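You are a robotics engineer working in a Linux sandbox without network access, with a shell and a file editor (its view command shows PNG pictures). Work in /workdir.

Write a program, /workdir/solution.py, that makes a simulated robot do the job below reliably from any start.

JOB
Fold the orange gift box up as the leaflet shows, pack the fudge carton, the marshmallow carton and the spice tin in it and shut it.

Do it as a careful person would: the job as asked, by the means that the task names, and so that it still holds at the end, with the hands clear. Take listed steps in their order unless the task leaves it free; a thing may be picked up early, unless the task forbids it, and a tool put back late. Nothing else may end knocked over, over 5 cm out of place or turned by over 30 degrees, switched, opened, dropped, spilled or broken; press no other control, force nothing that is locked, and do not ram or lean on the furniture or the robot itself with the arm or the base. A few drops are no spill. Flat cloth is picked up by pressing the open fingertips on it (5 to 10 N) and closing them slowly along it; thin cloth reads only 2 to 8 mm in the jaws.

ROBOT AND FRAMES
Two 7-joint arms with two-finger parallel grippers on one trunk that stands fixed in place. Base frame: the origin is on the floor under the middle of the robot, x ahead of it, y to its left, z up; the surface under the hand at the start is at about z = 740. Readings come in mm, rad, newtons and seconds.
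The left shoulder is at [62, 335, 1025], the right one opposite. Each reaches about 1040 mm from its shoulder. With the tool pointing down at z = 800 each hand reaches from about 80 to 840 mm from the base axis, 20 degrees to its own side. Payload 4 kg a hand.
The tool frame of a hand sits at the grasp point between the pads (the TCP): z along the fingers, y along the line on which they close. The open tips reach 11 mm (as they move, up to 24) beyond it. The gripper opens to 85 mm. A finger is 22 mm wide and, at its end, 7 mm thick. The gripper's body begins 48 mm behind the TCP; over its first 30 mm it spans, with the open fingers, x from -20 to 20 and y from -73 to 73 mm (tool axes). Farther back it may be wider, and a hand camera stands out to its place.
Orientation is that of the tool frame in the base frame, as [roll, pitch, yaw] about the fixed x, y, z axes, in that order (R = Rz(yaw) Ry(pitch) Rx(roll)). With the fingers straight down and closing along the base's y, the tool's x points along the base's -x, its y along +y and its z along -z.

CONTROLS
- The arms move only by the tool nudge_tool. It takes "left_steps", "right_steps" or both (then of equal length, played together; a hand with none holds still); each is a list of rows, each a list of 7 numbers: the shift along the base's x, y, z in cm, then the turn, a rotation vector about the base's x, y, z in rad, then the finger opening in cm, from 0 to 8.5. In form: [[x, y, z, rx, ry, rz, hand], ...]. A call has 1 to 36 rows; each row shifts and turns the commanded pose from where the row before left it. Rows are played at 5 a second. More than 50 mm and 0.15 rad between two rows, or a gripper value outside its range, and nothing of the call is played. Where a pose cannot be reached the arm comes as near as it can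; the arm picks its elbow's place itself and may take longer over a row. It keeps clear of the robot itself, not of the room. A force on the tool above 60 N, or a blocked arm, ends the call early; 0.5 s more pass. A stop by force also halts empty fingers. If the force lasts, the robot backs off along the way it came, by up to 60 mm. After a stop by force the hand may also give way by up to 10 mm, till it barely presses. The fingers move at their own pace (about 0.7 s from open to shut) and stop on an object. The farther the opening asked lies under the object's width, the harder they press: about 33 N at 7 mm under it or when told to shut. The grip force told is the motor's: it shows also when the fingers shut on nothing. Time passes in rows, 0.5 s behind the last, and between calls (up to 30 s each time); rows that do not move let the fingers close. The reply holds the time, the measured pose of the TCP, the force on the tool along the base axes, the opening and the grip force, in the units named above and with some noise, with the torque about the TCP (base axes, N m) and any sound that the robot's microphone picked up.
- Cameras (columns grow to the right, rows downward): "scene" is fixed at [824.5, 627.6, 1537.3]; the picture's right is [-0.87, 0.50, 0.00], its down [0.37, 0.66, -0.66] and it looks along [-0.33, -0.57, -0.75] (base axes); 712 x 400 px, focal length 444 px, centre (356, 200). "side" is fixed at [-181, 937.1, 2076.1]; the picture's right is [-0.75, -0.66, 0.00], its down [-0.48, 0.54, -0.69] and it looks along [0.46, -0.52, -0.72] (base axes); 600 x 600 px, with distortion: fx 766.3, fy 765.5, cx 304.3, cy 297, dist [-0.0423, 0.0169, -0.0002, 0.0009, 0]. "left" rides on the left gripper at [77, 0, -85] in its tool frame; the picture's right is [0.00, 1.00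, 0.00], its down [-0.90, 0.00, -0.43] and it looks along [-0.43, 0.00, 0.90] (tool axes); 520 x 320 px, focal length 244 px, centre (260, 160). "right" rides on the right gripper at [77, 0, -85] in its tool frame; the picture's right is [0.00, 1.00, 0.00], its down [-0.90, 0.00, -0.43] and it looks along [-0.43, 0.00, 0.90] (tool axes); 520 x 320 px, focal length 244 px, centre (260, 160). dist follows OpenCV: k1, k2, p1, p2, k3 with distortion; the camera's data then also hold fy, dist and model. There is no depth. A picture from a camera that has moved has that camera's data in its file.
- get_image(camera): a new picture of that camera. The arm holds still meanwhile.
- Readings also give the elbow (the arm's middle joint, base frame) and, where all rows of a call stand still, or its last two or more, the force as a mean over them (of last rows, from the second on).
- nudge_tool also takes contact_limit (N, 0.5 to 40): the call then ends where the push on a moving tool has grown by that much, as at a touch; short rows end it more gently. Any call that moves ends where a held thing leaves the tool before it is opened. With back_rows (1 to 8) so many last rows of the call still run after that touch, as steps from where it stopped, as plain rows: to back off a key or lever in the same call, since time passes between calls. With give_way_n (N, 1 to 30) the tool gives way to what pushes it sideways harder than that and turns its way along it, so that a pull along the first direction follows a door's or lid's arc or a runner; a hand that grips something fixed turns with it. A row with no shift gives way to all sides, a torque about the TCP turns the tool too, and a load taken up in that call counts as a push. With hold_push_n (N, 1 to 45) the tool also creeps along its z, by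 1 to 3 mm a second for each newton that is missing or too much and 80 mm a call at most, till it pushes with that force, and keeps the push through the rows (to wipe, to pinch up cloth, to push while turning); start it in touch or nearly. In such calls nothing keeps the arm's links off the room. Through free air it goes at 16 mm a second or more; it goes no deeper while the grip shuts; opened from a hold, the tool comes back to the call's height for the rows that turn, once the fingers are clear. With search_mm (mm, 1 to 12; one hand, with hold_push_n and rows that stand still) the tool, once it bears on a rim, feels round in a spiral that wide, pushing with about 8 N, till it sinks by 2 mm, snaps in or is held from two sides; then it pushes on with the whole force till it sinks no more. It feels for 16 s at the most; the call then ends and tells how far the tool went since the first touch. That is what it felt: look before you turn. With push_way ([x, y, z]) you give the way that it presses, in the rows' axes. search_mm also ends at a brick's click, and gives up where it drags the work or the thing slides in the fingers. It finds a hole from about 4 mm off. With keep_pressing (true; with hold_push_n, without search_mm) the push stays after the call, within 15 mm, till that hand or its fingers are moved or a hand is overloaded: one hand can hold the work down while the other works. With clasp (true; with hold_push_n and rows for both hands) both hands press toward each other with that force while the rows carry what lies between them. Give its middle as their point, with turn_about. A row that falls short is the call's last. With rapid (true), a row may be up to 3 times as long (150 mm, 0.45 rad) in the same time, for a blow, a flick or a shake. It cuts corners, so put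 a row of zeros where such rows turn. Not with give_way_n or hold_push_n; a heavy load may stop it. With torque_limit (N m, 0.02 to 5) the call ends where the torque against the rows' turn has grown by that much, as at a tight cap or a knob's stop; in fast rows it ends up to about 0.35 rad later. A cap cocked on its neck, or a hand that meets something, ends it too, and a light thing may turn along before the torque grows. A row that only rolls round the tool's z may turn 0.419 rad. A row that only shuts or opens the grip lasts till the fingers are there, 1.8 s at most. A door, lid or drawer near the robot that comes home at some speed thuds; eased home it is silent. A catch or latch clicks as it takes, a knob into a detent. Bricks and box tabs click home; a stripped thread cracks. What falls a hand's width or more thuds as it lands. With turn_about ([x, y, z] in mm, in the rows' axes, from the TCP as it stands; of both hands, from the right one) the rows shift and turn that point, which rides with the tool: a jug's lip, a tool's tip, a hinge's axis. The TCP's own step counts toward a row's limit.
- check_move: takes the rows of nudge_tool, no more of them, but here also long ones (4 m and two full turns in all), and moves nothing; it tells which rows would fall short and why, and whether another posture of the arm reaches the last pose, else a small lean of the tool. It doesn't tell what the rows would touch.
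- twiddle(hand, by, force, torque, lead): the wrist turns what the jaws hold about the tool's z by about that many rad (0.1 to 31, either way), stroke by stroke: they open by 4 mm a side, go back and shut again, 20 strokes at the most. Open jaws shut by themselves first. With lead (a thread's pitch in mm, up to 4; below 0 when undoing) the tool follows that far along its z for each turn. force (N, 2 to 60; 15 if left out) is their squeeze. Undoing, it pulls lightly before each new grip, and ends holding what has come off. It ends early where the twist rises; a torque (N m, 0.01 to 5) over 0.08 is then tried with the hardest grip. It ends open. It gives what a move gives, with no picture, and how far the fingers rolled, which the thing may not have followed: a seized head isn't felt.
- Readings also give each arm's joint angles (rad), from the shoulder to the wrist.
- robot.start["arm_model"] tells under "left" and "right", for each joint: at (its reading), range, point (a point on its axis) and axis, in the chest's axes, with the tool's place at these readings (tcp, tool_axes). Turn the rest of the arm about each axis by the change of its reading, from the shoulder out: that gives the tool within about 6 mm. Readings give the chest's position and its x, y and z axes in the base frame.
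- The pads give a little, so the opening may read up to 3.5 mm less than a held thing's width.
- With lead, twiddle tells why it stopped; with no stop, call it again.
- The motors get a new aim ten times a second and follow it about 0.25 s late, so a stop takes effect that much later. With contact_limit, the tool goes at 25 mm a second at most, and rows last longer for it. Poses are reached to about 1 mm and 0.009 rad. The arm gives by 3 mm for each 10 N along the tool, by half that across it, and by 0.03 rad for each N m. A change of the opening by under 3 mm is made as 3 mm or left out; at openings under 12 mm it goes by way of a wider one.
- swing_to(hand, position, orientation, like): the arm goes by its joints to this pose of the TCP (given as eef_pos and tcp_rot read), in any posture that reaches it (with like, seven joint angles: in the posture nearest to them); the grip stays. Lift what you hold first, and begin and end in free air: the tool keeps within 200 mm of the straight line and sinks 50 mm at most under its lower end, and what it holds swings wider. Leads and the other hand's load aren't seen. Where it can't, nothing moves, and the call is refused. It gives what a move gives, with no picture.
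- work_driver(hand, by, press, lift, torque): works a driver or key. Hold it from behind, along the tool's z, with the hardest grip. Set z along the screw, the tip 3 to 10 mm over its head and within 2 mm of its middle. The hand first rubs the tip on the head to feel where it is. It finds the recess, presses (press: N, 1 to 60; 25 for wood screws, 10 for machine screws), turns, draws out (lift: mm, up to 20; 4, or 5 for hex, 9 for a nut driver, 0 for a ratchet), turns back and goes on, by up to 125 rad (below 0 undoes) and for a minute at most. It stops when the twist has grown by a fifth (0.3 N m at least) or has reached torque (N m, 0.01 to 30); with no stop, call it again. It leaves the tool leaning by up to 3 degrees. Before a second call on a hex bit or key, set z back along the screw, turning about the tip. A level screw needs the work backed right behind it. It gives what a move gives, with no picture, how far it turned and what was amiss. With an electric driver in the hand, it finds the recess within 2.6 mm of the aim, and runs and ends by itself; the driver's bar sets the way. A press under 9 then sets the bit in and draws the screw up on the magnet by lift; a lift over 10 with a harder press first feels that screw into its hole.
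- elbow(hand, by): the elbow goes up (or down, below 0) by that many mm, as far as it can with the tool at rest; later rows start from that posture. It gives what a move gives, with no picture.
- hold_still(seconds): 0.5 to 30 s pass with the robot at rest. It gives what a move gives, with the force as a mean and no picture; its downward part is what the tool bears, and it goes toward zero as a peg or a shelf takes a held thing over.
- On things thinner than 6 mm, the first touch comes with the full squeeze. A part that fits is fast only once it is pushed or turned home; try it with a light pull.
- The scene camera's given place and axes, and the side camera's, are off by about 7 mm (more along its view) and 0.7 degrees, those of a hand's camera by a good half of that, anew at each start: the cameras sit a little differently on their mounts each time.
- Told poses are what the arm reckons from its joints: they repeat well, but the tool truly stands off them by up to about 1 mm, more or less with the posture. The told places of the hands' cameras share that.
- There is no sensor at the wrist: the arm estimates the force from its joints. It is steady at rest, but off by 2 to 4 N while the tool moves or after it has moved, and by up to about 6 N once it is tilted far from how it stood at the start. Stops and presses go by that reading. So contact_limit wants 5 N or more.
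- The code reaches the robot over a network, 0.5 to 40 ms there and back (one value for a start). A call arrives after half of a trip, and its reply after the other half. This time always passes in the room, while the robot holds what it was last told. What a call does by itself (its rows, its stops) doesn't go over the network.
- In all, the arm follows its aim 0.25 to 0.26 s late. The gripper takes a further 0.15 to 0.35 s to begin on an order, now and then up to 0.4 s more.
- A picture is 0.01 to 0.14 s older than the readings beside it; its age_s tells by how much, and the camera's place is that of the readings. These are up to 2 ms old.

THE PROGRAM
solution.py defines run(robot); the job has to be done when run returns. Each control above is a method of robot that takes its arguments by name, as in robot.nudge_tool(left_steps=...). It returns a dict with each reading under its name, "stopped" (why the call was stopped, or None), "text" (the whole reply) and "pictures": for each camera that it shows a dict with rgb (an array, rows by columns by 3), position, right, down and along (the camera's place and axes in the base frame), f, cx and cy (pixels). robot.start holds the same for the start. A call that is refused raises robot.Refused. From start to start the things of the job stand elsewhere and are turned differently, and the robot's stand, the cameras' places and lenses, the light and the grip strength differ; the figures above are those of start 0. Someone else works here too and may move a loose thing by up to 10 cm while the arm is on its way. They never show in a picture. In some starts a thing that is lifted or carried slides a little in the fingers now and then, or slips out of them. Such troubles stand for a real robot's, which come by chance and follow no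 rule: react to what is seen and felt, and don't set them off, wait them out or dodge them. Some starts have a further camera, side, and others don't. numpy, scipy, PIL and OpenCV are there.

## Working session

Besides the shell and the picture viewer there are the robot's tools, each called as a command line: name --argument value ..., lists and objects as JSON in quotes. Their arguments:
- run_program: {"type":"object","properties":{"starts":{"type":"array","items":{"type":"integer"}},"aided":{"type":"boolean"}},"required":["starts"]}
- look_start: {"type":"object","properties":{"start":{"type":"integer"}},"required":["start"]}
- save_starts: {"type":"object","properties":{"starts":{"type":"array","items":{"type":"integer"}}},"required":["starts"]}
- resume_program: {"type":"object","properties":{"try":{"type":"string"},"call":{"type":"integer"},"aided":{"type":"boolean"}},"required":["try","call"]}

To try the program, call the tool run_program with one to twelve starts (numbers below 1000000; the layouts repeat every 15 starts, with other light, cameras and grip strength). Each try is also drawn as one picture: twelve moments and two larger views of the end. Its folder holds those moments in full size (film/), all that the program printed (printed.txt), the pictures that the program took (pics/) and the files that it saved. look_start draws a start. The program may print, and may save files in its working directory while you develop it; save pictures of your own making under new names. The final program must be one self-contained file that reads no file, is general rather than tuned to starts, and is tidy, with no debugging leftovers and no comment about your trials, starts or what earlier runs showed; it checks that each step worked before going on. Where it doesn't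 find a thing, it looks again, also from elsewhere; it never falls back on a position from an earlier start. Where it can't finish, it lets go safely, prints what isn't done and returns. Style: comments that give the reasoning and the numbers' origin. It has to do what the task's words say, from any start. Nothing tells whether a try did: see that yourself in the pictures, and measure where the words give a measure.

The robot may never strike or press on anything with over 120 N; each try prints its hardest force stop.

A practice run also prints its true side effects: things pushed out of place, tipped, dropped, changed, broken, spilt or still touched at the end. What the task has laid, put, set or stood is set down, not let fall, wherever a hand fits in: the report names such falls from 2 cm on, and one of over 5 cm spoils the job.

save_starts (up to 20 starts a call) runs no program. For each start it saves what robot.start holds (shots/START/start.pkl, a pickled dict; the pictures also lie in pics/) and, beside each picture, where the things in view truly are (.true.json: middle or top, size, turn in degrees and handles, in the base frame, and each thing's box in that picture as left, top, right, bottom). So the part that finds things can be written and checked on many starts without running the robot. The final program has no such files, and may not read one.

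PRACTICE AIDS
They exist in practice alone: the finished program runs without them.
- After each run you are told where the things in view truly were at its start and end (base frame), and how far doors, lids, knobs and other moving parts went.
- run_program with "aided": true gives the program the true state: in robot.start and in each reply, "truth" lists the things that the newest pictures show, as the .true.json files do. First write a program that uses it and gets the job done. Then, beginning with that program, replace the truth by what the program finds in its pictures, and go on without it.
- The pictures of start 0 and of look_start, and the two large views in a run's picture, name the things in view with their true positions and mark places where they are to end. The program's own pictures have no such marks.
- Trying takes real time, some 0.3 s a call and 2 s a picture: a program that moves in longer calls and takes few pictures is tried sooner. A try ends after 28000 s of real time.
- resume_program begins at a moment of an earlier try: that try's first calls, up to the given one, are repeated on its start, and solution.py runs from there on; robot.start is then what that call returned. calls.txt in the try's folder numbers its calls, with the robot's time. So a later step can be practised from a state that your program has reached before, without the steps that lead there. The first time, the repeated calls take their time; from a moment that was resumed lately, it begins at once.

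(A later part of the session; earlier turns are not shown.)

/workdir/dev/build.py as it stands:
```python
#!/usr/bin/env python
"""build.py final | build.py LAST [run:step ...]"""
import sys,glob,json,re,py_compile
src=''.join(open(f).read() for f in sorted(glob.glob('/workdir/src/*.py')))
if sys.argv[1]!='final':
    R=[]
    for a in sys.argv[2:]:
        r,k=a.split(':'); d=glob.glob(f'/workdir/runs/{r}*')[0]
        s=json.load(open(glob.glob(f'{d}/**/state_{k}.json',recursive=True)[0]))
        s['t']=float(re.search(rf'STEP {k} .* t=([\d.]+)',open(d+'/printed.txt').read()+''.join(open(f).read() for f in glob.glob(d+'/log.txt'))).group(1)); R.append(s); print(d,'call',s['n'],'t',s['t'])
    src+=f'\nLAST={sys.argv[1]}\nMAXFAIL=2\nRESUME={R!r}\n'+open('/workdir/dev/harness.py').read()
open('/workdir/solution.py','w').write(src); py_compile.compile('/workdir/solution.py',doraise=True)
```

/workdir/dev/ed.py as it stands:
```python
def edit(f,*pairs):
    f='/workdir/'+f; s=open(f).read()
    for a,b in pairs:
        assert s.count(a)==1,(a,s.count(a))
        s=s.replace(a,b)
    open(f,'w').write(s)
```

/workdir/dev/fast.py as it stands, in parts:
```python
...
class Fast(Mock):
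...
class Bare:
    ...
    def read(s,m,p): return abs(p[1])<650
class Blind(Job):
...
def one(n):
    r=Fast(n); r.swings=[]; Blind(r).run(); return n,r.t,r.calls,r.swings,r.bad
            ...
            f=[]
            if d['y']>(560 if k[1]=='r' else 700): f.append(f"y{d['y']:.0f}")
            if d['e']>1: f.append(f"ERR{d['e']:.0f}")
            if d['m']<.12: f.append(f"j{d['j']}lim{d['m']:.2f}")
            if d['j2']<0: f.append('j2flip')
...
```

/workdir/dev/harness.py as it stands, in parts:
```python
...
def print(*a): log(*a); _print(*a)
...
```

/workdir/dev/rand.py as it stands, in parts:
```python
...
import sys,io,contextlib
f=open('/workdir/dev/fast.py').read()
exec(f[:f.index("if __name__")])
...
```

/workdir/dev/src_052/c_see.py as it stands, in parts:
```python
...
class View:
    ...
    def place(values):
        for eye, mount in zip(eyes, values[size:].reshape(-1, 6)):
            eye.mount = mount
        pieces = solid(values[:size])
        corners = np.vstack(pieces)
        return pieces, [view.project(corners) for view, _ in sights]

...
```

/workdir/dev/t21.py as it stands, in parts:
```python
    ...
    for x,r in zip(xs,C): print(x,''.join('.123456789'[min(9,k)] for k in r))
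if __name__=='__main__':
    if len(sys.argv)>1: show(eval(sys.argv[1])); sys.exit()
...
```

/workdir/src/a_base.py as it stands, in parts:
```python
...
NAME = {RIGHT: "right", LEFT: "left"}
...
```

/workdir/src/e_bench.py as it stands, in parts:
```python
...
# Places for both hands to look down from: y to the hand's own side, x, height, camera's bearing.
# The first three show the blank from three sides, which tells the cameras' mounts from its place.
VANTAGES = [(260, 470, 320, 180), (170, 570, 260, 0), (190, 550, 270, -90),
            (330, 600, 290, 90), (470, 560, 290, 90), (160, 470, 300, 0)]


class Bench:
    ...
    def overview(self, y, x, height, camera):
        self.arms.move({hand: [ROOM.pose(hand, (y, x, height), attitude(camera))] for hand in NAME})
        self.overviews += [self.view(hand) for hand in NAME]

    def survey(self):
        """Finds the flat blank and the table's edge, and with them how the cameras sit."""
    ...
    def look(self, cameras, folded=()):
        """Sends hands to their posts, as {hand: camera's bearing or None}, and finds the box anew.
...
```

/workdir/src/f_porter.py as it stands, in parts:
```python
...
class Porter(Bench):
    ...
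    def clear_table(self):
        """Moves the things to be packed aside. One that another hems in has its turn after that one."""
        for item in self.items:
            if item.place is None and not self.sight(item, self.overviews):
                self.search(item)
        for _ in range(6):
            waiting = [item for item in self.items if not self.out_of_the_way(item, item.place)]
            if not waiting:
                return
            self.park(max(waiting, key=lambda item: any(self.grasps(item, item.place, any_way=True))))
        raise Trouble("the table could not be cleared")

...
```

```bash
cd /workdir; python - <<'E'
import sys; sys.path.insert(0,'dev')
from ed import edit
edit('src/e_bench.py',
("""# The first three show the blank from three sides, which tells the cameras' mounts from its place.
VANTAGES = [(260, 470, 320, 180), (170, 570, 260, 0), (190, 550, 270, -90),
            (330, 600, 290, 90), (470, 560, 290, 90), (160, 470, 300, 0)]
""","""# The first three show the blank from three sides, which tells the cameras' mounts from its place; the fourth
# shows the table's two ends. Between them, all show a small thing whole wherever a hand can reach it.
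VANTAGES = [(260, 470, 320, 180), (170, 570, 260, 0), (190, 550, 270, -90), (470, 590, 260, -90), (230, 640, 260, -90),
            (160, 470, 300, 0), (470, 560, 290, 90), (330, 600, 290, 90), (230, 660, 260, 180)]
"""))
edit('src/f_porter.py',
("""has its turn after that one.\"\"\"
""","""has its turn after that one.\"\"\"
        self.overview(*VANTAGES[3])
"""))
E
python dev/t21.py "VANTAGES" | tail -8; cat > dev/opt.py <<'E'
import sys,os,re
f=open('/workdir/dev/fast.py').read()
exec(f[:f.index("if __name__")])
for cam in (None,0,110,-140):
    r=Fast(0); r.swings=[]; j=Blind(r); j.survey()
    if cam is not None: j.look({h:cam for h in NAME})
    for v in (VANTAGES[3:]+VANTAGES[:3])*2:
        r.bad={}; j.overview(*v); print(v[0],' '.join(f"y{d['y']:.0f}"*(k[1]=='r')+(f"E{d['e']:.0f}" if d['e']>1 else '')+(f"j{d['j']}" if d['m']<.12 else '')+('flip' if min(d['j2'],d['j6'])<0 else '') for k,d in r.bad.items()),end='| ')
    print()
E
python dev/opt.py
```

```text
750 2233332224333444443111
780 2333332224333444444111
810 2333322234333444432111
840 223332222332344442211.
870 1223222112223344222...
900 .111111112211121......
930 ....111111.11.........
960 ......11..............
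470 y470 | 230 y430 | 160 y291 | 470 y470 | 330 y435 | 230 y365 | 260 y381 | 170 y377 | 190 y268 | 470 y470 | 230 y430 | 160 y284 | 470 y470 | 330 y435 | 230 y355 | 260 y372 | 170 y369 | 190 y262 | 
470 y470 | 230 y430 | 160 y289 | 470 y470 | 330 y435 | 230 y362 | 260 y378 | 170 y374 | 190 y267 | 470 y470 | 230 y430 | 160 y283 | 470 y470 | 330 y435 | 230 y354 | 260 y371 | 170 y368 | 190 y261 | 
470 y470 | 230 y430 | 160 y289 | 470 y470 | 330 y435 | 230 y362 | 260 y378 | 170 y375 | 190 y267 | 470 y470 | 230 y430 | 160 y283 | 470 y470 | 330 y435 | 230 y354 | 260 y371 | 170 y368 | 190 y261 | 
470 y470 | 230 y430 | 160 y257 | 470 y470 | 330 y435 | 230 y322 | 260 y348 | 170 y346 | 190 y239 | 470 y470 | 230 y430 | 160 y261 | 470 y470 | 330 y435 | 230 y327 | 260 y351 | 170 y349 | 190 y243 | 
```

```bash
cd /workdir; python dev/fast.py 0 7 8 | tail -9 | cut -c1-200; python dev/build.py 17
```

```text
7 t 649 calls 306 15 swings ['outer_wall/to_edge:l1.4']
8 t 618 calls 304 10 swings []
('lift_back', 'r') 0:j6flip 7:j6flip
('inner_wall', 'r') 0:y561 7:y565
('inner_wall', 'l') 0:z911 7:z895
('back_wall', 'l') 7:ERR2
('outer_wall/to_edge', 'l') 7:j2flip
('outer_wall', 'r') 7:j4lim0.08
('inner_wall/to_distance', 'l') 7:j2flip
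```

run_program --starts '[61,63,67,68,70,72,75,79,80,81,83,85]' --aided true

```text
start 61: the program ran to its end; ended at 860 s after 404 calls; force stops 0; side effects: none; picture: runs/054_start61/film.png
truly, at the start (base frame, mm): orange gift box middle [558.0, -45.0, 741.0], turned -115.0 degrees; fudge carton middle [764.0, 424.0, 755.0], turned -64.0 degrees; orange gift box inside top [561.0, -47.0, 743.0], turned -115.0 degrees; marshmallow carton middle [472.0, 183.0, 756.0], turned 15.0 degrees; spice tin middle [624.0, -372.0, 756.0], turned -35.0 degrees; orange gift box left front ear middle [527.0, 103.0, 741.0], turned to -0.0 degrees (shut 90.0, open 0.0); orange gift box right inner wall middle [478.0, -220.0, 741.0], turned to 0.0 degrees (shut 90.0, open 0.0); orange gift box right wall top middle [491.0, -191.0, 741.0], turned to 0.0 degrees (shut 90.0, open 0.0); orange gift box right front ear middle [426.0, -119.0, 741.0], turned to -0.0 degrees (shut 90.0, open 0.0); orange gift box left inner wall middle [637.0, 129.0, 741.0], turned to 0.0 degrees (shut 90.0, open 0.0); orange gift box right outer wall middle [504.0, -161.0, 741.0], turned to 0.0 degrees (shut 90.0, open 0.0); orange gift box left wall top middle [624.0, 100.0, 741.0], turned to 0.0 degrees (shut 90.0, open 0.0); orange gift box left outer wall middle [611.0, 71.0, 741.0], turned to 0.0 degrees (shut 90.0, open 0.0); orange gift box right back ear middle [588.0, -194.0, 741.0], turned to 0.0 degrees (shut 90.0, open 0.0); orange gift box front wall middle [476.0, -8.0, 741.0], turned to 0.0 degrees (shut 90.0, open 0.0); orange gift box left back ear middle [690.0, 29.0, 741.0], turned to 0.0 degrees (shut 90.0, open 0.0)
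truly, at the end (base frame, mm): orange gift box middle [517.0, 0.0, 741.0], turned -94.0 degrees; fudge carton middle [519.0, 50.0, 758.0], turned 176.0 degrees; orange gift box inside top [521.0, 0.0, 743.0], turned -94.0 degrees; marshmallow carton middle [514.0, -2.0, 759.0], turned 177.0 degrees; spice tin middle [501.0, -50.0, 759.0], turned 8.0 degrees; orange gift box right wall top middle [511.0, -95.0, 800.0], turned to 86.8 degrees (shut 90.0, open 0.0); orange gift box left wall top middle [523.0, 95.0, 799.0], turned to 90.8 degrees (shut 90.0, open 0.0); orange gift box right lid wing middle [511.0, -87.0, 776.0], turned to 89.0 degrees (shut 90.0, open 0.0); orange gift box left lid wing middle [522.0, 87.0, 776.0], turned to 88.7 degrees (shut 90.0, open 0.0); orange gift box left outer wall middle [523.0, 98.0, 771.0], turned to 89.5 degrees (shut 90.0, open 0.0); orange gift box right outer wall middle [511.0, -98.0, 771.0], turned to 89.5 degrees (shut 90.0, open 0.0); orange gift box right inner wall middle [511.0, -91.0, 771.0], turned to 92.5 degrees (shut 90.0, open 0.0); orange gift box left inner wall middle [523.0, 91.0, 771.0], turned to 88.7 degrees (shut 90.0, open 0.0); orange gift box right back ear middle [544.0, -97.0, 769.0], turned to 89.6 degrees (shut 90.0, open 0.0); orange gift box left front ear middle [489.0, 97.0, 770.0], turned to 89.5 degrees (shut 90.0, open 0.0); orange gift box left back ear middle [557.0, 93.0, 769.0], turned to 89.6 degrees (shut 90.0, open 0.0)
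truly, parts that move: orange gift box left front ear turns from 90 (shut) to 0 (open) degrees: -0 at the start, -0 to 162.4 on the way, 89.5 at the end; orange gift box right inner wall turns from 90 (shut) to 0 (open) degrees: 0 at the start, 0 to 107.9 on the way, 92.5 at the end; orange gift box right wall top turns from 90 (shut) to 0 (open) degrees: 0 at the start, 0 to 99.4 on the way, 86.8 at the end; orange gift box right front ear turns from 90 (shut) to 0 (open) degrees: -0 at the start, -0 to 158.2 on the way, 89.5 at the end; orange gift box left inner wall turns from 90 (shut) to 0 (open) degrees: 0 at the start, 0 to 109.8 on the way, 88.7 at the end; orange gift box right outer wall turns from 90 (shut) to 0 (open) degrees: 0 at the start, 0 to 93.5 on the way, 89.5 at the end; orange gift box left wall top turns from 90 (shut) to 0 (open) degrees: 0 at the start, 0 to 99.2 on the way, 90.8 at the end; orange gift box left outer wall turns from 90 (shut) to 0 (open) degrees: 0 at the start, -0.1 to 94 on the way, 89.5 at the end
STEP 18 END #404 t=859.50 real=2079

start 63: the program ran to its end; ended at 852 s after 404 calls; force stops 0; side effects: none; picture: runs/054_start63/film.png
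truly, at the start (base frame, mm): orange gift box middle [619.0, 103.0, 741.0], turned 161.0 degrees; fudge carton middle [521.0, 378.0, 755.0], turned -32.0 degrees; orange gift box inside top [618.0, 99.0, 743.0], turned 161.0 degrees; marshmallow carton middle [601.0, 411.0, 756.0], turned -91.0 degrees; spice tin middle [722.0, -220.0, 756.0], turned 156.0 degrees; orange gift box tuck flap middle [531.0, -147.0, 741.0], turned to -0.0 degrees (shut 90.0, open 0.0); orange gift box right front ear middle [533.0, 228.0, 741.0], turned to -0.0 degrees (shut 90.0, open 0.0); orange gift box lid middle [559.0, -66.0, 741.0], turned to -0.0 degrees (shut 90.0, open 0.0); orange gift box right lid wing middle [457.0, -32.0, 741.0], turned to 0.0 degrees (shut 90.0, open 0.0); orange gift box left lid wing middle [661.0, -104.0, 741.0], turned to 0.0 degrees (shut 90.0, open 0.0); orange gift box front wall middle [649.0, 188.0, 741.0], turned to 0.0 degrees (shut 90.0, open 0.0); orange gift box right wall top middle [468.0, 156.0, 741.0], turned to 0.0 degrees (shut 90.0, open 0.0); orange gift box right outer wall middle [499.0, 145.0, 741.0], turned to 0.0 degrees (shut 90.0, open 0.0); orange gift box back wall middle [589.0, 17.0, 741.0], turned to -0.0 degrees (shut 90.0, open 0.0); orange gift box right inner wall middle [438.0, 167.0, 741.0], turned to 0.0 degrees (shut 90.0, open 0.0); orange gift box right back ear middle [474.0, 59.0, 741.0], turned to 0.0 degrees (shut 90.0, open 0.0)
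truly, at the end (base frame, mm): orange gift box middle [509.0, -5.0, 741.0], turned -93.0 degrees; fudge carton middle [515.0, 44.0, 758.0], turned 177.0 degrees; orange gift box inside top [513.0, -5.0, 743.0], turned -93.0 degrees; marshmallow carton middle [506.0, -7.0, 759.0], turned 178.0 degrees; spice tin middle [495.0, -57.0, 759.0], turned -161.0 degrees; orange gift box right wall top middle [504.0, -100.0, 799.0], turned to 90.5 degrees (shut 90.0, open 0.0); orange gift box left wall top middle [514.0, 90.0, 800.0], turned to 84.8 degrees (shut 90.0, open 0.0); orange gift box right lid wing middle [504.0, -92.0, 776.0], turned to 88.9 degrees (shut 90.0, open 0.0); orange gift box right outer wall middle [504.0, -103.0, 771.0], turned to 89.5 degrees (shut 90.0, open 0.0); orange gift box right inner wall middle [504.0, -96.0, 771.0], turned to 88.8 degrees (shut 90.0, open 0.0); orange gift box left lid wing middle [514.0, 82.0, 776.0], turned to 89.0 degrees (shut 90.0, open 0.0); orange gift box left outer wall middle [515.0, 93.0, 771.0], turned to 89.5 degrees (shut 90.0, open 0.0); orange gift box right back ear middle [538.0, -102.0, 769.0], turned to 89.6 degrees (shut 90.0, open 0.0); orange gift box left inner wall middle [514.0, 86.0, 772.0], turned to 94.5 degrees (shut 90.0, open 0.0); orange gift box right front ear middle [470.0, -98.0, 770.0], turned to 89.5 degrees (shut 90.0, open 0.0); orange gift box left front ear middle [480.0, 92.0, 770.0], turned to 89.5 degrees (shut 90.0, open 0.0)
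truly, parts that move: orange gift box tuck flap turns from 90 (shut) to 0 (open) degrees: -0 at the start, -0.4 to 125 on the way, 88.6 at the end; orange gift box right front ear turns from 90 (shut) to 0 (open) degrees: -0 at the start, -0 to 156.2 on the way, 89.5 at the end; orange gift box lid turns from 90 (shut) to 0 (open) degrees: -0 at the start, -5.4 to 91 on the way, 91 at the end; orange gift box right lid wing turns from 90 (shut) to 0 (open) degrees: 0 at the start, -1.4 to 152.3 on the way, 88.9 at the end; orange gift box left lid wing turns from 90 (shut) to 0 (open) degrees: 0 at the start, -2.9 to 152.5 on the way, 89 at the end; orange gift box front wall turns from 90 (shut) to 0 (open) degrees: 0 at the start, 0 to 132.3 on the way, 89.2 at the end; orange gift box right wall top turns from 90 (shut) to 0 (open) degrees: 0 at the start, 0 to 99.2 on the way, 90.5 at the end; orange gift box right outer wall turns from 90 (shut) to 0 (open) degrees: 0 at the start, 0 to 93.4 on the way, 89.5 at the end
STEP 18 END #404 t=851.50 real=2091

start 67: the program ran to its end; ended at 962 s after 464 calls; force stops 0; side effects: none; picture: runs/054_start67/film.png
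truly, at the start (base frame, mm): orange gift box middle [570.0, -131.0, 741.0], turned 48.0 degrees; fudge carton middle [487.0, 185.0, 755.0], turned 51.0 degrees; orange gift box inside top [567.0, -128.0, 743.0], turned 48.0 degrees; marshmallow carton middle [620.0, 148.0, 756.0], turned 151.0 degrees; spice tin middle [540.0, -448.0, 756.0], turned -135.0 degrees; orange gift box left wall top middle [462.0, -249.0, 741.0], turned to 0.0 degrees (shut 90.0, open 0.0); orange gift box left outer wall middle [484.0, -225.0, 741.0], turned to -0.0 degrees (shut 90.0, open 0.0); orange gift box left inner wall middle [441.0, -273.0, 741.0], turned to 0.0 degrees (shut 90.0, open 0.0); orange gift box left front ear middle [554.0, -282.0, 741.0], turned to -0.0 degrees (shut 90.0, open 0.0); orange gift box left back ear middle [422.0, -161.0, 741.0], turned to 0.0 degrees (shut 90.0, open 0.0); orange gift box front wall middle [637.0, -192.0, 741.0], turned to 0.0 degrees (shut 90.0, open 0.0); orange gift box right lid wing middle [509.0, 71.0, 742.0], turned to 0.0 degrees (shut 90.0, open 0.0); orange gift box tuck flap middle [374.0, 47.0, 742.0], turned to -0.0 degrees (shut 90.0, open 0.0); orange gift box back wall middle [503.0, -70.0, 741.0], turned to 0.0 degrees (shut 90.0, open 0.0); orange gift box left lid wing middle [363.0, -89.0, 742.0], turned to 0.0 degrees (shut 90.0, open 0.0); orange gift box lid middle [437.0, -10.0, 742.0], turned to 0.0 degrees (shut 90.0, open 0.0)
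truly, at the end (base frame, mm): orange gift box middle [515.0, 2.0, 741.0], turned -90.0 degrees; orange gift box inside top [519.0, 2.0, 743.0], turned -90.0 degrees; marshmallow carton middle [512.0, 1.0, 759.0], turned 2.0 degrees; spice tin middle [504.0, -49.0, 759.0], turned -81.0 degrees; orange gift box right wall top middle [516.0, -93.0, 800.0], turned to 84.0 degrees (shut 90.0, open 0.0); orange gift box left wall top middle [515.0, 97.0, 800.0], turned to 86.3 degrees (shut 90.0, open 0.0); orange gift box right lid wing middle [515.0, -86.0, 776.0], turned to 89.0 degrees (shut 90.0, open 0.0); orange gift box left lid wing middle [514.0, 89.0, 776.0], turned to 88.9 degrees (shut 90.0, open 0.0); orange gift box right outer wall middle [516.0, -97.0, 771.0], turned to 89.5 degrees (shut 90.0, open 0.0); orange gift box left outer wall middle [515.0, 100.0, 771.0], turned to 89.5 degrees (shut 90.0, open 0.0); orange gift box right inner wall middle [516.0, -90.0, 772.0], turned to 95.3 degrees (shut 90.0, open 0.0); orange gift box left inner wall middle [515.0, 93.0, 771.0], turned to 93.0 degrees (shut 90.0, open 0.0); orange gift box right front ear middle [481.0, -94.0, 770.0], turned to 89.5 degrees (shut 90.0, open 0.0); orange gift box left front ear middle [480.0, 97.0, 770.0], turned to 89.5 degrees (shut 90.0, open 0.0); orange gift box left back ear middle [548.0, 97.0, 769.0], turned to 89.6 degrees (shut 90.0, open 0.0); orange gift box right back ear middle [549.0, -93.0, 769.0], turned to 89.6 degrees (shut 90.0, open 0.0)
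truly, parts that move: orange gift box left wall top turns from 90 (shut) to 0 (open) degrees: 0 at the start, 0 to 91 on the way, 86.3 at the end; orange gift box left outer wall turns from 90 (shut) to 0 (open) degrees: -0 at the start, -0.1 to 93.9 on the way, 89.5 at the end; orange gift box left inner wall turns from 90 (shut) to 0 (open) degrees: 0 at the start, 0 to 113.2 on the way, 93 at the end; orange gift box left front ear turns from 90 (shut) to 0 (open) degrees: -0 at the start, -0 to 162.4 on the way, 89.5 at the end; orange gift box left back ear turns from 90 (shut) to 0 (open) degrees: 0 at the start, -0.9 to 152 on the way, 89.6 at the end; orange gift box front wall turns from 90 (shut) to 0 (open) degrees: 0 at the start, 0 to 132.4 on the way, 89.1 at the end; orange gift box right lid wing turns from 90 (shut) to 0 (open) degrees: 0 at the start, -1 to 151 on the way, 89 at the end; orange gift box tuck flap turns from 90 (shut) to 0 (open) degrees: -0 at the start, -0.4 to 122.7 on the way, 88.7 at the end
move the things to be packed aside: the load has slipped from the fingers
move the things to be packed aside: not done yet
pack the fudge carton: the load has slipped from the fingers
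pack the fudge carton: not done yet
STEP 18 END #464 t=961.60 real=2273

start 68: the program ran to its end; ended at 851 s after 406 calls; force stops 0; side effects: none; picture: runs/054_start68/film.png
truly, at the start (base frame, mm): orange gift box middle [605.0, -31.0, 741.0], turned -73.0 degrees; fudge carton middle [649.0, 268.0, 755.0], turned 103.0 degrees; orange gift box inside top [609.0, -30.0, 743.0], turned -73.0 degrees; marshmallow carton middle [875.0, 201.0, 756.0], turned -179.0 degrees; spice tin middle [768.0, -248.0, 756.0], turned 25.0 degrees; orange gift box right front ear middle [555.0, -174.0, 741.0], turned to -0.0 degrees (shut 90.0, open 0.0); orange gift box front wall middle [519.0, -57.0, 741.0], turned to 0.0 degrees (shut 90.0, open 0.0); orange gift box right outer wall middle [642.0, -153.0, 741.0], turned to 0.0 degrees (shut 90.0, open 0.0); orange gift box right wall top middle [651.0, -184.0, 741.0], turned to 0.0 degrees (shut 90.0, open 0.0); orange gift box right inner wall middle [660.0, -215.0, 741.0], turned to 0.0 degrees (shut 90.0, open 0.0); orange gift box left inner wall middle [551.0, 153.0, 741.0], turned to 0.0 degrees (shut 90.0, open 0.0); orange gift box right back ear middle [726.0, -123.0, 741.0], turned to 0.0 degrees (shut 90.0, open 0.0); orange gift box left wall top middle [560.0, 122.0, 741.0], turned to 0.0 degrees (shut 90.0, open 0.0); orange gift box left front ear middle [485.0, 61.0, 741.0], turned to -0.0 degrees (shut 90.0, open 0.0); orange gift box back wall middle [692.0, -5.0, 741.0], turned to -0.0 degrees (shut 90.0, open 0.0); orange gift box left outer wall middle [569.0, 91.0, 741.0], turned to 0.0 degrees (shut 90.0, open 0.0)
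truly, at the end (base frame, mm): orange gift box middle [561.0, -4.0, 741.0], turned -91.0 degrees; fudge carton middle [560.0, 45.0, 758.0], turned -2.0 degrees; orange gift box inside top [565.0, -4.0, 743.0], turned -91.0 degrees; marshmallow carton middle [555.0, -6.0, 759.0], turned -2.0 degrees; spice tin middle [549.0, -57.0, 759.0], turned 70.0 degrees; orange gift box right wall top middle [559.0, -99.0, 800.0], turned to 82.2 degrees (shut 90.0, open 0.0); orange gift box left wall top middle [562.0, 92.0, 800.0], turned to 87.7 degrees (shut 90.0, open 0.0); orange gift box right lid wing middle [558.0, -91.0, 776.0], turned to 88.9 degrees (shut 90.0, open 0.0); orange gift box left lid wing middle [562.0, 84.0, 776.0], turned to 88.9 degrees (shut 90.0, open 0.0); orange gift box right outer wall middle [559.0, -102.0, 771.0], turned to 89.6 degrees (shut 90.0, open 0.0); orange gift box left outer wall middle [563.0, 95.0, 771.0], turned to 89.5 degrees (shut 90.0, open 0.0); orange gift box right inner wall middle [559.0, -95.0, 772.0], turned to 97.0 degrees (shut 90.0, open 0.0); orange gift box left inner wall middle [562.0, 88.0, 771.0], turned to 91.6 degrees (shut 90.0, open 0.0); orange gift box right back ear middle [592.0, -99.0, 769.0], turned to 89.6 degrees (shut 90.0, open 0.0); orange gift box left front ear middle [528.0, 92.0, 770.0], turned to 89.5 degrees (shut 90.0, open 0.0); orange gift box right front ear middle [524.0, -98.0, 770.0], turned to 89.5 degrees (shut 90.0, open 0.0)
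truly, parts that move: orange gift box right front ear turns from 90 (shut) to 0 (open) degrees: -0 at the start, -0 to 162.4 on the way, 89.5 at the end; orange gift box front wall turns from 90 (shut) to 0 (open) degrees: 0 at the start, 0 to 132 on the way, 89.2 at the end; orange gift box right outer wall turns from 90 (shut) to 0 (open) degrees: 0 at the start, 0 to 93.2 on the way, 89.6 at the end; orange gift box right wall top turns from 90 (shut) to 0 (open) degrees: 0 at the start, 0 to 99.2 on the way, 82.2 at the end; orange gift box right inner wall turns from 90 (shut) to 0 (open) degrees: 0 at the start, 0 to 105.5 on the way, 97 at the end; orange gift box left inner wall turns from 90 (shut) to 0 (open) degrees: 0 at the start, 0 to 110 on the way, 91.6 at the end; orange gift box right back ear turns from 90 (shut) to 0 (open) degrees: 0 at the start, 0 to 154.8 on the way, 89.6 at the end; orange gift box left wall top turns from 90 (shut) to 0 (open) degrees: 0 at the start, 0 to 94.3 on the way, 87.7 at the end
STEP 18 END #406 t=850.80 real=2013

start 70: the program ran to its end; ended at 883 s after 419 calls; force stops 0; side effects: none; picture: runs/054_start70/film.png
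truly, at the start (base frame, mm): orange gift box middle [528.0, -129.0, 741.0], turned 20.0 degrees; fudge carton middle [555.0, 225.0, 755.0], turned 89.0 degrees; orange gift box inside top [527.0, -125.0, 743.0], turned 20.0 degrees; marshmallow carton middle [700.0, 320.0, 756.0], turned 127.0 degrees; spice tin middle [698.0, -303.0, 756.0], turned 106.0 degrees; orange gift box front wall middle [559.0, -213.0, 741.0], turned to 0.0 degrees (shut 90.0, open 0.0); orange gift box left front ear middle [444.0, -255.0, 741.0], turned to -0.0 degrees (shut 90.0, open 0.0); orange gift box left outer wall middle [408.0, -173.0, 741.0], turned to 0.0 degrees (shut 90.0, open 0.0); orange gift box left wall top middle [378.0, -184.0, 741.0], turned to 0.0 degrees (shut 90.0, open 0.0); orange gift box back wall middle [497.0, -44.0, 741.0], turned to -0.0 degrees (shut 90.0, open 0.0); orange gift box left inner wall middle [348.0, -195.0, 741.0], turned to 0.0 degrees (shut 90.0, open 0.0); orange gift box left back ear middle [382.0, -87.0, 741.0], turned to 0.0 degrees (shut 90.0, open 0.0); orange gift box right front ear middle [674.0, -170.0, 741.0], turned to -0.0 degrees (shut 90.0, open 0.0); orange gift box right outer wall middle [648.0, -85.0, 741.0], turned to 0.0 degrees (shut 90.0, open 0.0); orange gift box tuck flap middle [436.0, 120.0, 741.0], turned to -0.0 degrees (shut 90.0, open 0.0); orange gift box lid middle [466.0, 40.0, 741.0], turned to -0.0 degrees (shut 90.0, open 0.0)
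truly, at the end (base frame, mm): orange gift box middle [520.0, -1.0, 741.0], turned -91.0 degrees; fudge carton middle [520.0, 47.0, 758.0], turned -1.0 degrees; orange gift box inside top [524.0, -1.0, 743.0], turned -91.0 degrees; marshmallow carton middle [514.0, -4.0, 759.0], turned -1.0 degrees; spice tin middle [508.0, -50.0, 759.0], turned 152.0 degrees; orange gift box right wall top middle [519.0, -96.0, 800.0], turned to 82.3 degrees (shut 90.0, open 0.0); orange gift box left wall top middle [521.0, 95.0, 800.0], turned to 86.0 degrees (shut 90.0, open 0.0); orange gift box right lid wing middle [519.0, -88.0, 776.0], turned to 89.0 degrees (shut 90.0, open 0.0); orange gift box left lid wing middle [521.0, 87.0, 776.0], turned to 88.9 degrees (shut 90.0, open 0.0); orange gift box right outer wall middle [519.0, -99.0, 771.0], turned to 89.6 degrees (shut 90.0, open 0.0); orange gift box left outer wall middle [521.0, 98.0, 771.0], turned to 89.5 degrees (shut 90.0, open 0.0); orange gift box right inner wall middle [519.0, -92.0, 772.0], turned to 96.9 degrees (shut 90.0, open 0.0); orange gift box left inner wall middle [521.0, 91.0, 771.0], turned to 93.3 degrees (shut 90.0, open 0.0); orange gift box left front ear middle [486.0, 95.0, 770.0], turned to 89.5 degrees (shut 90.0, open 0.0); orange gift box right back ear middle [552.0, -96.0, 769.0], turned to 89.6 degrees (shut 90.0, open 0.0); orange gift box right front ear middle [484.0, -95.0, 770.0], turned to 89.5 degrees (shut 90.0, open 0.0)
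truly, parts that move: orange gift box front wall turns from 90 (shut) to 0 (open) degrees: 0 at the start, 0 to 133 on the way, 89.2 at the end; orange gift box left front ear turns from 90 (shut) to 0 (open) degrees: -0 at the start, -0 to 159.2 on the way, 89.5 at the end; orange gift box left outer wall turns from 90 (shut) to 0 (open) degrees: 0 at the start, -0.1 to 93 on the way, 89.5 at the end; orange gift box left wall top turns from 90 (shut) to 0 (open) degrees: 0 at the start, 0 to 98.5 on the way, 86 at the end; orange gift box back wall turns from 90 (shut) to 0 (open) degrees: -0 at the start, -1 to 134.1 on the way, 89.2 at the end; orange gift box left inner wall turns from 90 (shut) to 0 (open) degrees: 0 at the start, 0 to 109.7 on the way, 93.3 at the end; orange gift box left back ear turns from 90 (shut) to 0 (open) degrees: 0 at the start, -0.7 to 150.7 on the way, 89.6 at the end; orange gift box right front ear turns from 90 (shut) to 0 (open) degrees: -0 at the start, -0 to 157.8 on the way, 89.5 at the end
STEP 18 END #419 t=883.30 real=2136

start 72: the program ran to its end; ended at 819 s after 391 calls; force stops 0; side effects: none; picture: runs/054_start72/film.png
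truly, at the start (base frame, mm): orange gift box middle [599.0, -17.0, 741.0], turned -165.0 degrees; fudge carton middle [688.0, 300.0, 755.0], turned 166.0 degrees; orange gift box inside top [600.0, -21.0, 743.0], turned -165.0 degrees; marshmallow carton middle [652.0, 200.0, 756.0], turned -10.0 degrees; spice tin middle [595.0, -392.0, 756.0], turned 50.0 degrees; orange gift box right lid wing middle [540.0, -220.0, 741.0], turned to 0.0 degrees (shut 90.0, open 0.0); orange gift box right back ear middle [503.0, -135.0, 741.0], turned to 0.0 degrees (shut 90.0, open 0.0); orange gift box lid middle [645.0, -191.0, 741.0], turned to -0.0 degrees (shut 90.0, open 0.0); orange gift box back wall middle [622.0, -105.0, 741.0], turned to -0.0 degrees (shut 90.0, open 0.0); orange gift box right outer wall middle [475.0, -50.0, 741.0], turned to -0.0 degrees (shut 90.0, open 0.0); orange gift box right wall top middle [444.0, -59.0, 741.0], turned to -0.0 degrees (shut 90.0, open 0.0); orange gift box right inner wall middle [413.0, -67.0, 741.0], turned to -0.0 degrees (shut 90.0, open 0.0); orange gift box tuck flap middle [667.0, -273.0, 741.0], turned to -0.0 degrees (shut 90.0, open 0.0); orange gift box right front ear middle [457.0, 37.0, 741.0], turned to -0.0 degrees (shut 90.0, open 0.0); orange gift box front wall middle [575.0, 70.0, 741.0], turned to 0.0 degrees (shut 90.0, open 0.0); orange gift box left lid wing middle [750.0, -164.0, 741.0], turned to 0.0 degrees (shut 90.0, open 0.0)
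truly, at the end (base frame, mm): orange gift box middle [519.0, -1.0, 741.0], turned -91.0 degrees; fudge carton middle [519.0, 52.0, 758.0], turned -2.0 degrees; orange gift box inside top [523.0, -1.0, 743.0], turned -91.0 degrees; marshmallow carton middle [511.0, -1.0, 759.0], turned 178.0 degrees; spice tin middle [504.0, -54.0, 759.0], turned 95.0 degrees; orange gift box right wall top middle [517.0, -96.0, 799.0], turned to 90.7 degrees (shut 90.0, open 0.0); orange gift box left wall top middle [521.0, 94.0, 799.0], turned to 91.2 degrees (shut 90.0, open 0.0); orange gift box right lid wing middle [517.0, -88.0, 776.0], turned to 88.9 degrees (shut 90.0, open 0.0); orange gift box right outer wall middle [517.0, -100.0, 771.0], turned to 89.5 degrees (shut 90.0, open 0.0); orange gift box left lid wing middle [521.0, 87.0, 776.0], turned to 87.9 degrees (shut 90.0, open 0.0); orange gift box left outer wall middle [521.0, 97.0, 771.0], turned to 89.6 degrees (shut 90.0, open 0.0); orange gift box right inner wall middle [517.0, -92.0, 771.0], turned to 88.6 degrees (shut 90.0, open 0.0); orange gift box left inner wall middle [521.0, 91.0, 771.0], turned to 89.0 degrees (shut 90.0, open 0.0); orange gift box right back ear middle [550.0, -97.0, 769.0], turned to 89.6 degrees (shut 90.0, open 0.0); orange gift box left front ear middle [487.0, 95.0, 770.0], turned to 89.5 degrees (shut 90.0, open 0.0); orange gift box right front ear middle [482.0, -95.0, 770.0], turned to 89.5 degrees (shut 90.0, open 0.0)
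truly, parts that move: orange gift box right lid wing turns from 90 (shut) to 0 (open) degrees: 0 at the start, -1.2 to 146.9 on the way, 88.9 at the end; orange gift box right back ear turns from 90 (shut) to 0 (open) degrees: 0 at the start, 0 to 157.8 on the way, 89.6 at the end; orange gift box lid turns from 90 (shut) to 0 (open) degrees: -0 at the start, -4.7 to 91 on the way, 91 at the end; orange gift box back wall turns from 90 (shut) to 0 (open) degrees: -0 at the start, -0.9 to 133.4 on the way, 89.2 at the end; orange gift box right outer wall turns from 90 (shut) to 0 (open) degrees: -0 at the start, -0 to 92.8 on the way, 89.5 at the end; orange gift box right wall top turns from 90 (shut) to 0 (open) degrees: -0 at the start, -0 to 98.8 on the way, 90.7 at the end; orange gift box right inner wall turns from 90 (shut) to 0 (open) degrees: -0 at the start, -0 to 109 on the way, 88.6 at the end; orange gift box tuck flap turns from 90 (shut) to 0 (open) degrees: -0 at the start, -0 to 121.9 on the way, 88.5 at the end
STEP 18 END #391 t=819.10 real=1998

start 75: the program ran to its end; ended at 820 s after 395 calls; force stops 0; side effects: none; picture: runs/054_start75/film.png
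truly, at the start (base frame, mm): orange gift box middle [525.0, 51.0, 741.0], turned -100.0 degrees; fudge carton middle [605.0, 407.0, 755.0], turned 167.0 degrees; orange gift box inside top [529.0, 50.0, 743.0], turned -100.0 degrees; marshmallow carton middle [453.0, 354.0, 756.0], turned -24.0 degrees; spice tin middle [722.0, -229.0, 756.0], turned -171.0 degrees; orange gift box right front ear middle [415.0, -53.0, 741.0], turned to -0.0 degrees (shut 90.0, open 0.0); orange gift box right outer wall middle [502.0, -74.0, 741.0], turned to 0.0 degrees (shut 90.0, open 0.0); orange gift box right wall top middle [496.0, -106.0, 741.0], turned to 0.0 degrees (shut 90.0, open 0.0); orange gift box right inner wall middle [490.0, -137.0, 741.0], turned to 0.0 degrees (shut 90.0, open 0.0); orange gift box front wall middle [436.0, 67.0, 741.0], turned to 0.0 degrees (shut 90.0, open 0.0); orange gift box right back ear middle [591.0, -85.0, 741.0], turned to 0.0 degrees (shut 90.0, open 0.0); orange gift box left front ear middle [459.0, 187.0, 741.0], turned to -0.0 degrees (shut 90.0, open 0.0); orange gift box left inner wall middle [559.0, 240.0, 741.0], turned to 0.0 degrees (shut 90.0, open 0.0); orange gift box left wall top middle [553.0, 208.0, 741.0], turned to 0.0 degrees (shut 90.0, open 0.0); orange gift box back wall middle [614.0, 35.0, 741.0], turned to -0.0 degrees (shut 90.0, open 0.0); orange gift box left outer wall middle [548.0, 177.0, 741.0], turned to 0.0 degrees (shut 90.0, open 0.0)
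truly, at the end (base frame, mm): orange gift box middle [518.0, 0.0, 741.0], turned -89.0 degrees; fudge carton middle [521.0, 48.0, 758.0], turned 1.0 degrees; orange gift box inside top [522.0, 0.0, 743.0], turned -89.0 degrees; marshmallow carton middle [518.0, -4.0, 759.0], turned -178.0 degrees; spice tin middle [506.0, -52.0, 759.0], turned -124.0 degrees; orange gift box right wall top middle [519.0, -96.0, 800.0], turned to 81.5 degrees (shut 90.0, open 0.0); orange gift box left wall top middle [517.0, 95.0, 800.0], turned to 89.7 degrees (shut 90.0, open 0.0); orange gift box right lid wing middle [519.0, -88.0, 776.0], turned to 89.0 degrees (shut 90.0, open 0.0); orange gift box right outer wall middle [519.0, -99.0, 771.0], turned to 89.6 degrees (shut 90.0, open 0.0); orange gift box left lid wing middle [517.0, 87.0, 776.0], turned to 88.9 degrees (shut 90.0, open 0.0); orange gift box right inner wall middle [519.0, -92.0, 772.0], turned to 97.7 degrees (shut 90.0, open 0.0); orange gift box left outer wall middle [517.0, 98.0, 771.0], turned to 89.5 degrees (shut 90.0, open 0.0); orange gift box left inner wall middle [517.0, 91.0, 771.0], turned to 89.6 degrees (shut 90.0, open 0.0); orange gift box right front ear middle [485.0, -96.0, 770.0], turned to 89.5 degrees (shut 90.0, open 0.0); orange gift box right back ear middle [553.0, -95.0, 769.0], turned to 89.6 degrees (shut 90.0, open 0.0); orange gift box left back ear middle [550.0, 95.0, 769.0], turned to 89.5 degrees (shut 90.0, open 0.0)
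truly, parts that move: orange gift box right front ear turns from 90 (shut) to 0 (open) degrees: -0 at the start, -0 to 156.3 on the way, 89.5 at the end; orange gift box right outer wall turns from 90 (shut) to 0 (open) degrees: 0 at the start, 0 to 93.4 on the way, 89.6 at the end; orange gift box right wall top turns from 90 (shut) to 0 (open) degrees: 0 at the start, 0 to 99.2 on the way, 81.5 at the end; orange gift box right inner wall turns from 90 (shut) to 0 (open) degrees: 0 at the start, 0 to 109.1 on the way, 97.7 at the end; orange gift box front wall turns from 90 (shut) to 0 (open) degrees: 0 at the start, 0 to 131.1 on the way, 89.2 at the end; orange gift box right back ear turns from 90 (shut) to 0 (open) degrees: 0 at the start, 0 to 158.3 on the way, 89.6 at the end; orange gift box left front ear turns from 90 (shut) to 0 (open) degrees: -0 at the start, -0 to 165.3 on the way, 89.5 at the end; orange gift box left inner wall turns from 90 (shut) to 0 (open) degrees: 0 at the start, 0 to 109 on the way, 89.6 at the end
STEP 18 END #395 t=820.20 real=1964

start 79: the program ran to its end; ended at 827 s after 400 calls; force stops 0; side effects: none; picture: runs/054_start79/film.png
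truly, at the start (base frame, mm): orange gift box middle [591.0, -22.0, 741.0], turned -95.0 degrees; fudge carton middle [772.0, 188.0, 755.0], turned 84.0 degrees; orange gift box inside top [595.0, -22.0, 743.0], turned -95.0 degrees; marshmallow carton middle [680.0, 263.0, 756.0], turned -137.0 degrees; spice tin middle [566.0, -516.0, 756.0], turned 52.0 degrees; orange gift box right inner wall middle [576.0, -213.0, 741.0], turned to 0.0 degrees (shut 90.0, open 0.0); orange gift box right front ear middle [492.0, -136.0, 741.0], turned to -0.0 degrees (shut 90.0, open 0.0); orange gift box right wall top middle [578.0, -181.0, 741.0], turned to 0.0 degrees (shut 90.0, open 0.0); orange gift box right outer wall middle [581.0, -149.0, 741.0], turned to 0.0 degrees (shut 90.0, open 0.0); orange gift box left front ear middle [512.0, 107.0, 741.0], turned to -0.0 degrees (shut 90.0, open 0.0); orange gift box left inner wall middle [607.0, 169.0, 741.0], turned to 0.0 degrees (shut 90.0, open 0.0); orange gift box left wall top middle [604.0, 138.0, 741.0], turned to 0.0 degrees (shut 90.0, open 0.0); orange gift box right back ear middle [670.0, -151.0, 741.0], turned to 0.0 degrees (shut 90.0, open 0.0); orange gift box left outer wall middle [602.0, 105.0, 741.0], turned to 0.0 degrees (shut 90.0, open 0.0); orange gift box front wall middle [501.0, -14.0, 741.0], turned to 0.0 degrees (shut 90.0, open 0.0); orange gift box left back ear middle [690.0, 93.0, 741.0], turned to 0.0 degrees (shut 90.0, open 0.0)
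truly, at the end (base frame, mm): orange gift box middle [520.0, -3.0, 741.0], turned -92.0 degrees; fudge carton middle [523.0, 48.0, 758.0], turned -1.0 degrees; orange gift box inside top [524.0, -3.0, 743.0], turned -92.0 degrees; marshmallow carton middle [517.0, -5.0, 759.0], turned -1.0 degrees; spice tin middle [506.0, -57.0, 759.0], turned 112.0 degrees; orange gift box right wall top middle [517.0, -98.0, 800.0], turned to 81.4 degrees (shut 90.0, open 0.0); orange gift box left wall top middle [523.0, 92.0, 800.0], turned to 82.4 degrees (shut 90.0, open 0.0); orange gift box right lid wing middle [517.0, -91.0, 776.0], turned to 89.0 degrees (shut 90.0, open 0.0); orange gift box right outer wall middle [517.0, -102.0, 771.0], turned to 89.6 degrees (shut 90.0, open 0.0); orange gift box left lid wing middle [522.0, 84.0, 776.0], turned to 89.0 degrees (shut 90.0, open 0.0); orange gift box left outer wall middle [523.0, 95.0, 771.0], turned to 89.6 degrees (shut 90.0, open 0.0); orange gift box right inner wall middle [517.0, -95.0, 772.0], turned to 97.8 degrees (shut 90.0, open 0.0); orange gift box left inner wall middle [522.0, 88.0, 772.0], turned to 96.8 degrees (shut 90.0, open 0.0); orange gift box right back ear middle [551.0, -99.0, 769.0], turned to 89.6 degrees (shut 90.0, open 0.0); orange gift box left front ear middle [488.0, 93.0, 770.0], turned to 89.6 degrees (shut 90.0, open 0.0); orange gift box right front ear middle [483.0, -97.0, 770.0], turned to 89.5 degrees (shut 90.0, open 0.0)
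truly, parts that move: orange gift box right inner wall turns from 90 (shut) to 0 (open) degrees: 0 at the start, 0 to 109.1 on the way, 97.8 at the end; orange gift box right front ear turns from 90 (shut) to 0 (open) degrees: -0 at the start, -0 to 159.4 on the way, 89.5 at the end; orange gift box right wall top turns from 90 (shut) to 0 (open) degrees: 0 at the start, 0 to 99.3 on the way, 81.4 at the end; orange gift box right outer wall turns from 90 (shut) to 0 (open) degrees: 0 at the start, 0 to 94.1 on the way, 89.6 at the end; orange gift box left front ear turns from 90 (shut) to 0 (open) degrees: -0 at the start, -0 to 163.6 on the way, 89.6 at the end; orange gift box left inner wall turns from 90 (shut) to 0 (open) degrees: 0 at the start, 0 to 115 on the way, 96.8 at the end; orange gift box left wall top turns from 90 (shut) to 0 (open) degrees: 0 at the start, 0 to 87 on the way, 82.4 at the end; orange gift box right back ear turns from 90 (shut) to 0 (open) degrees: 0 at the start, 0 to 158.5 on the way, 89.6 at the end
STEP 18 END #400 t=826.90 real=2003

start 80: the program ran to its end; ended at 888 s after 431 calls; force stops 0; side effects: none; picture: runs/054_start80/film.png
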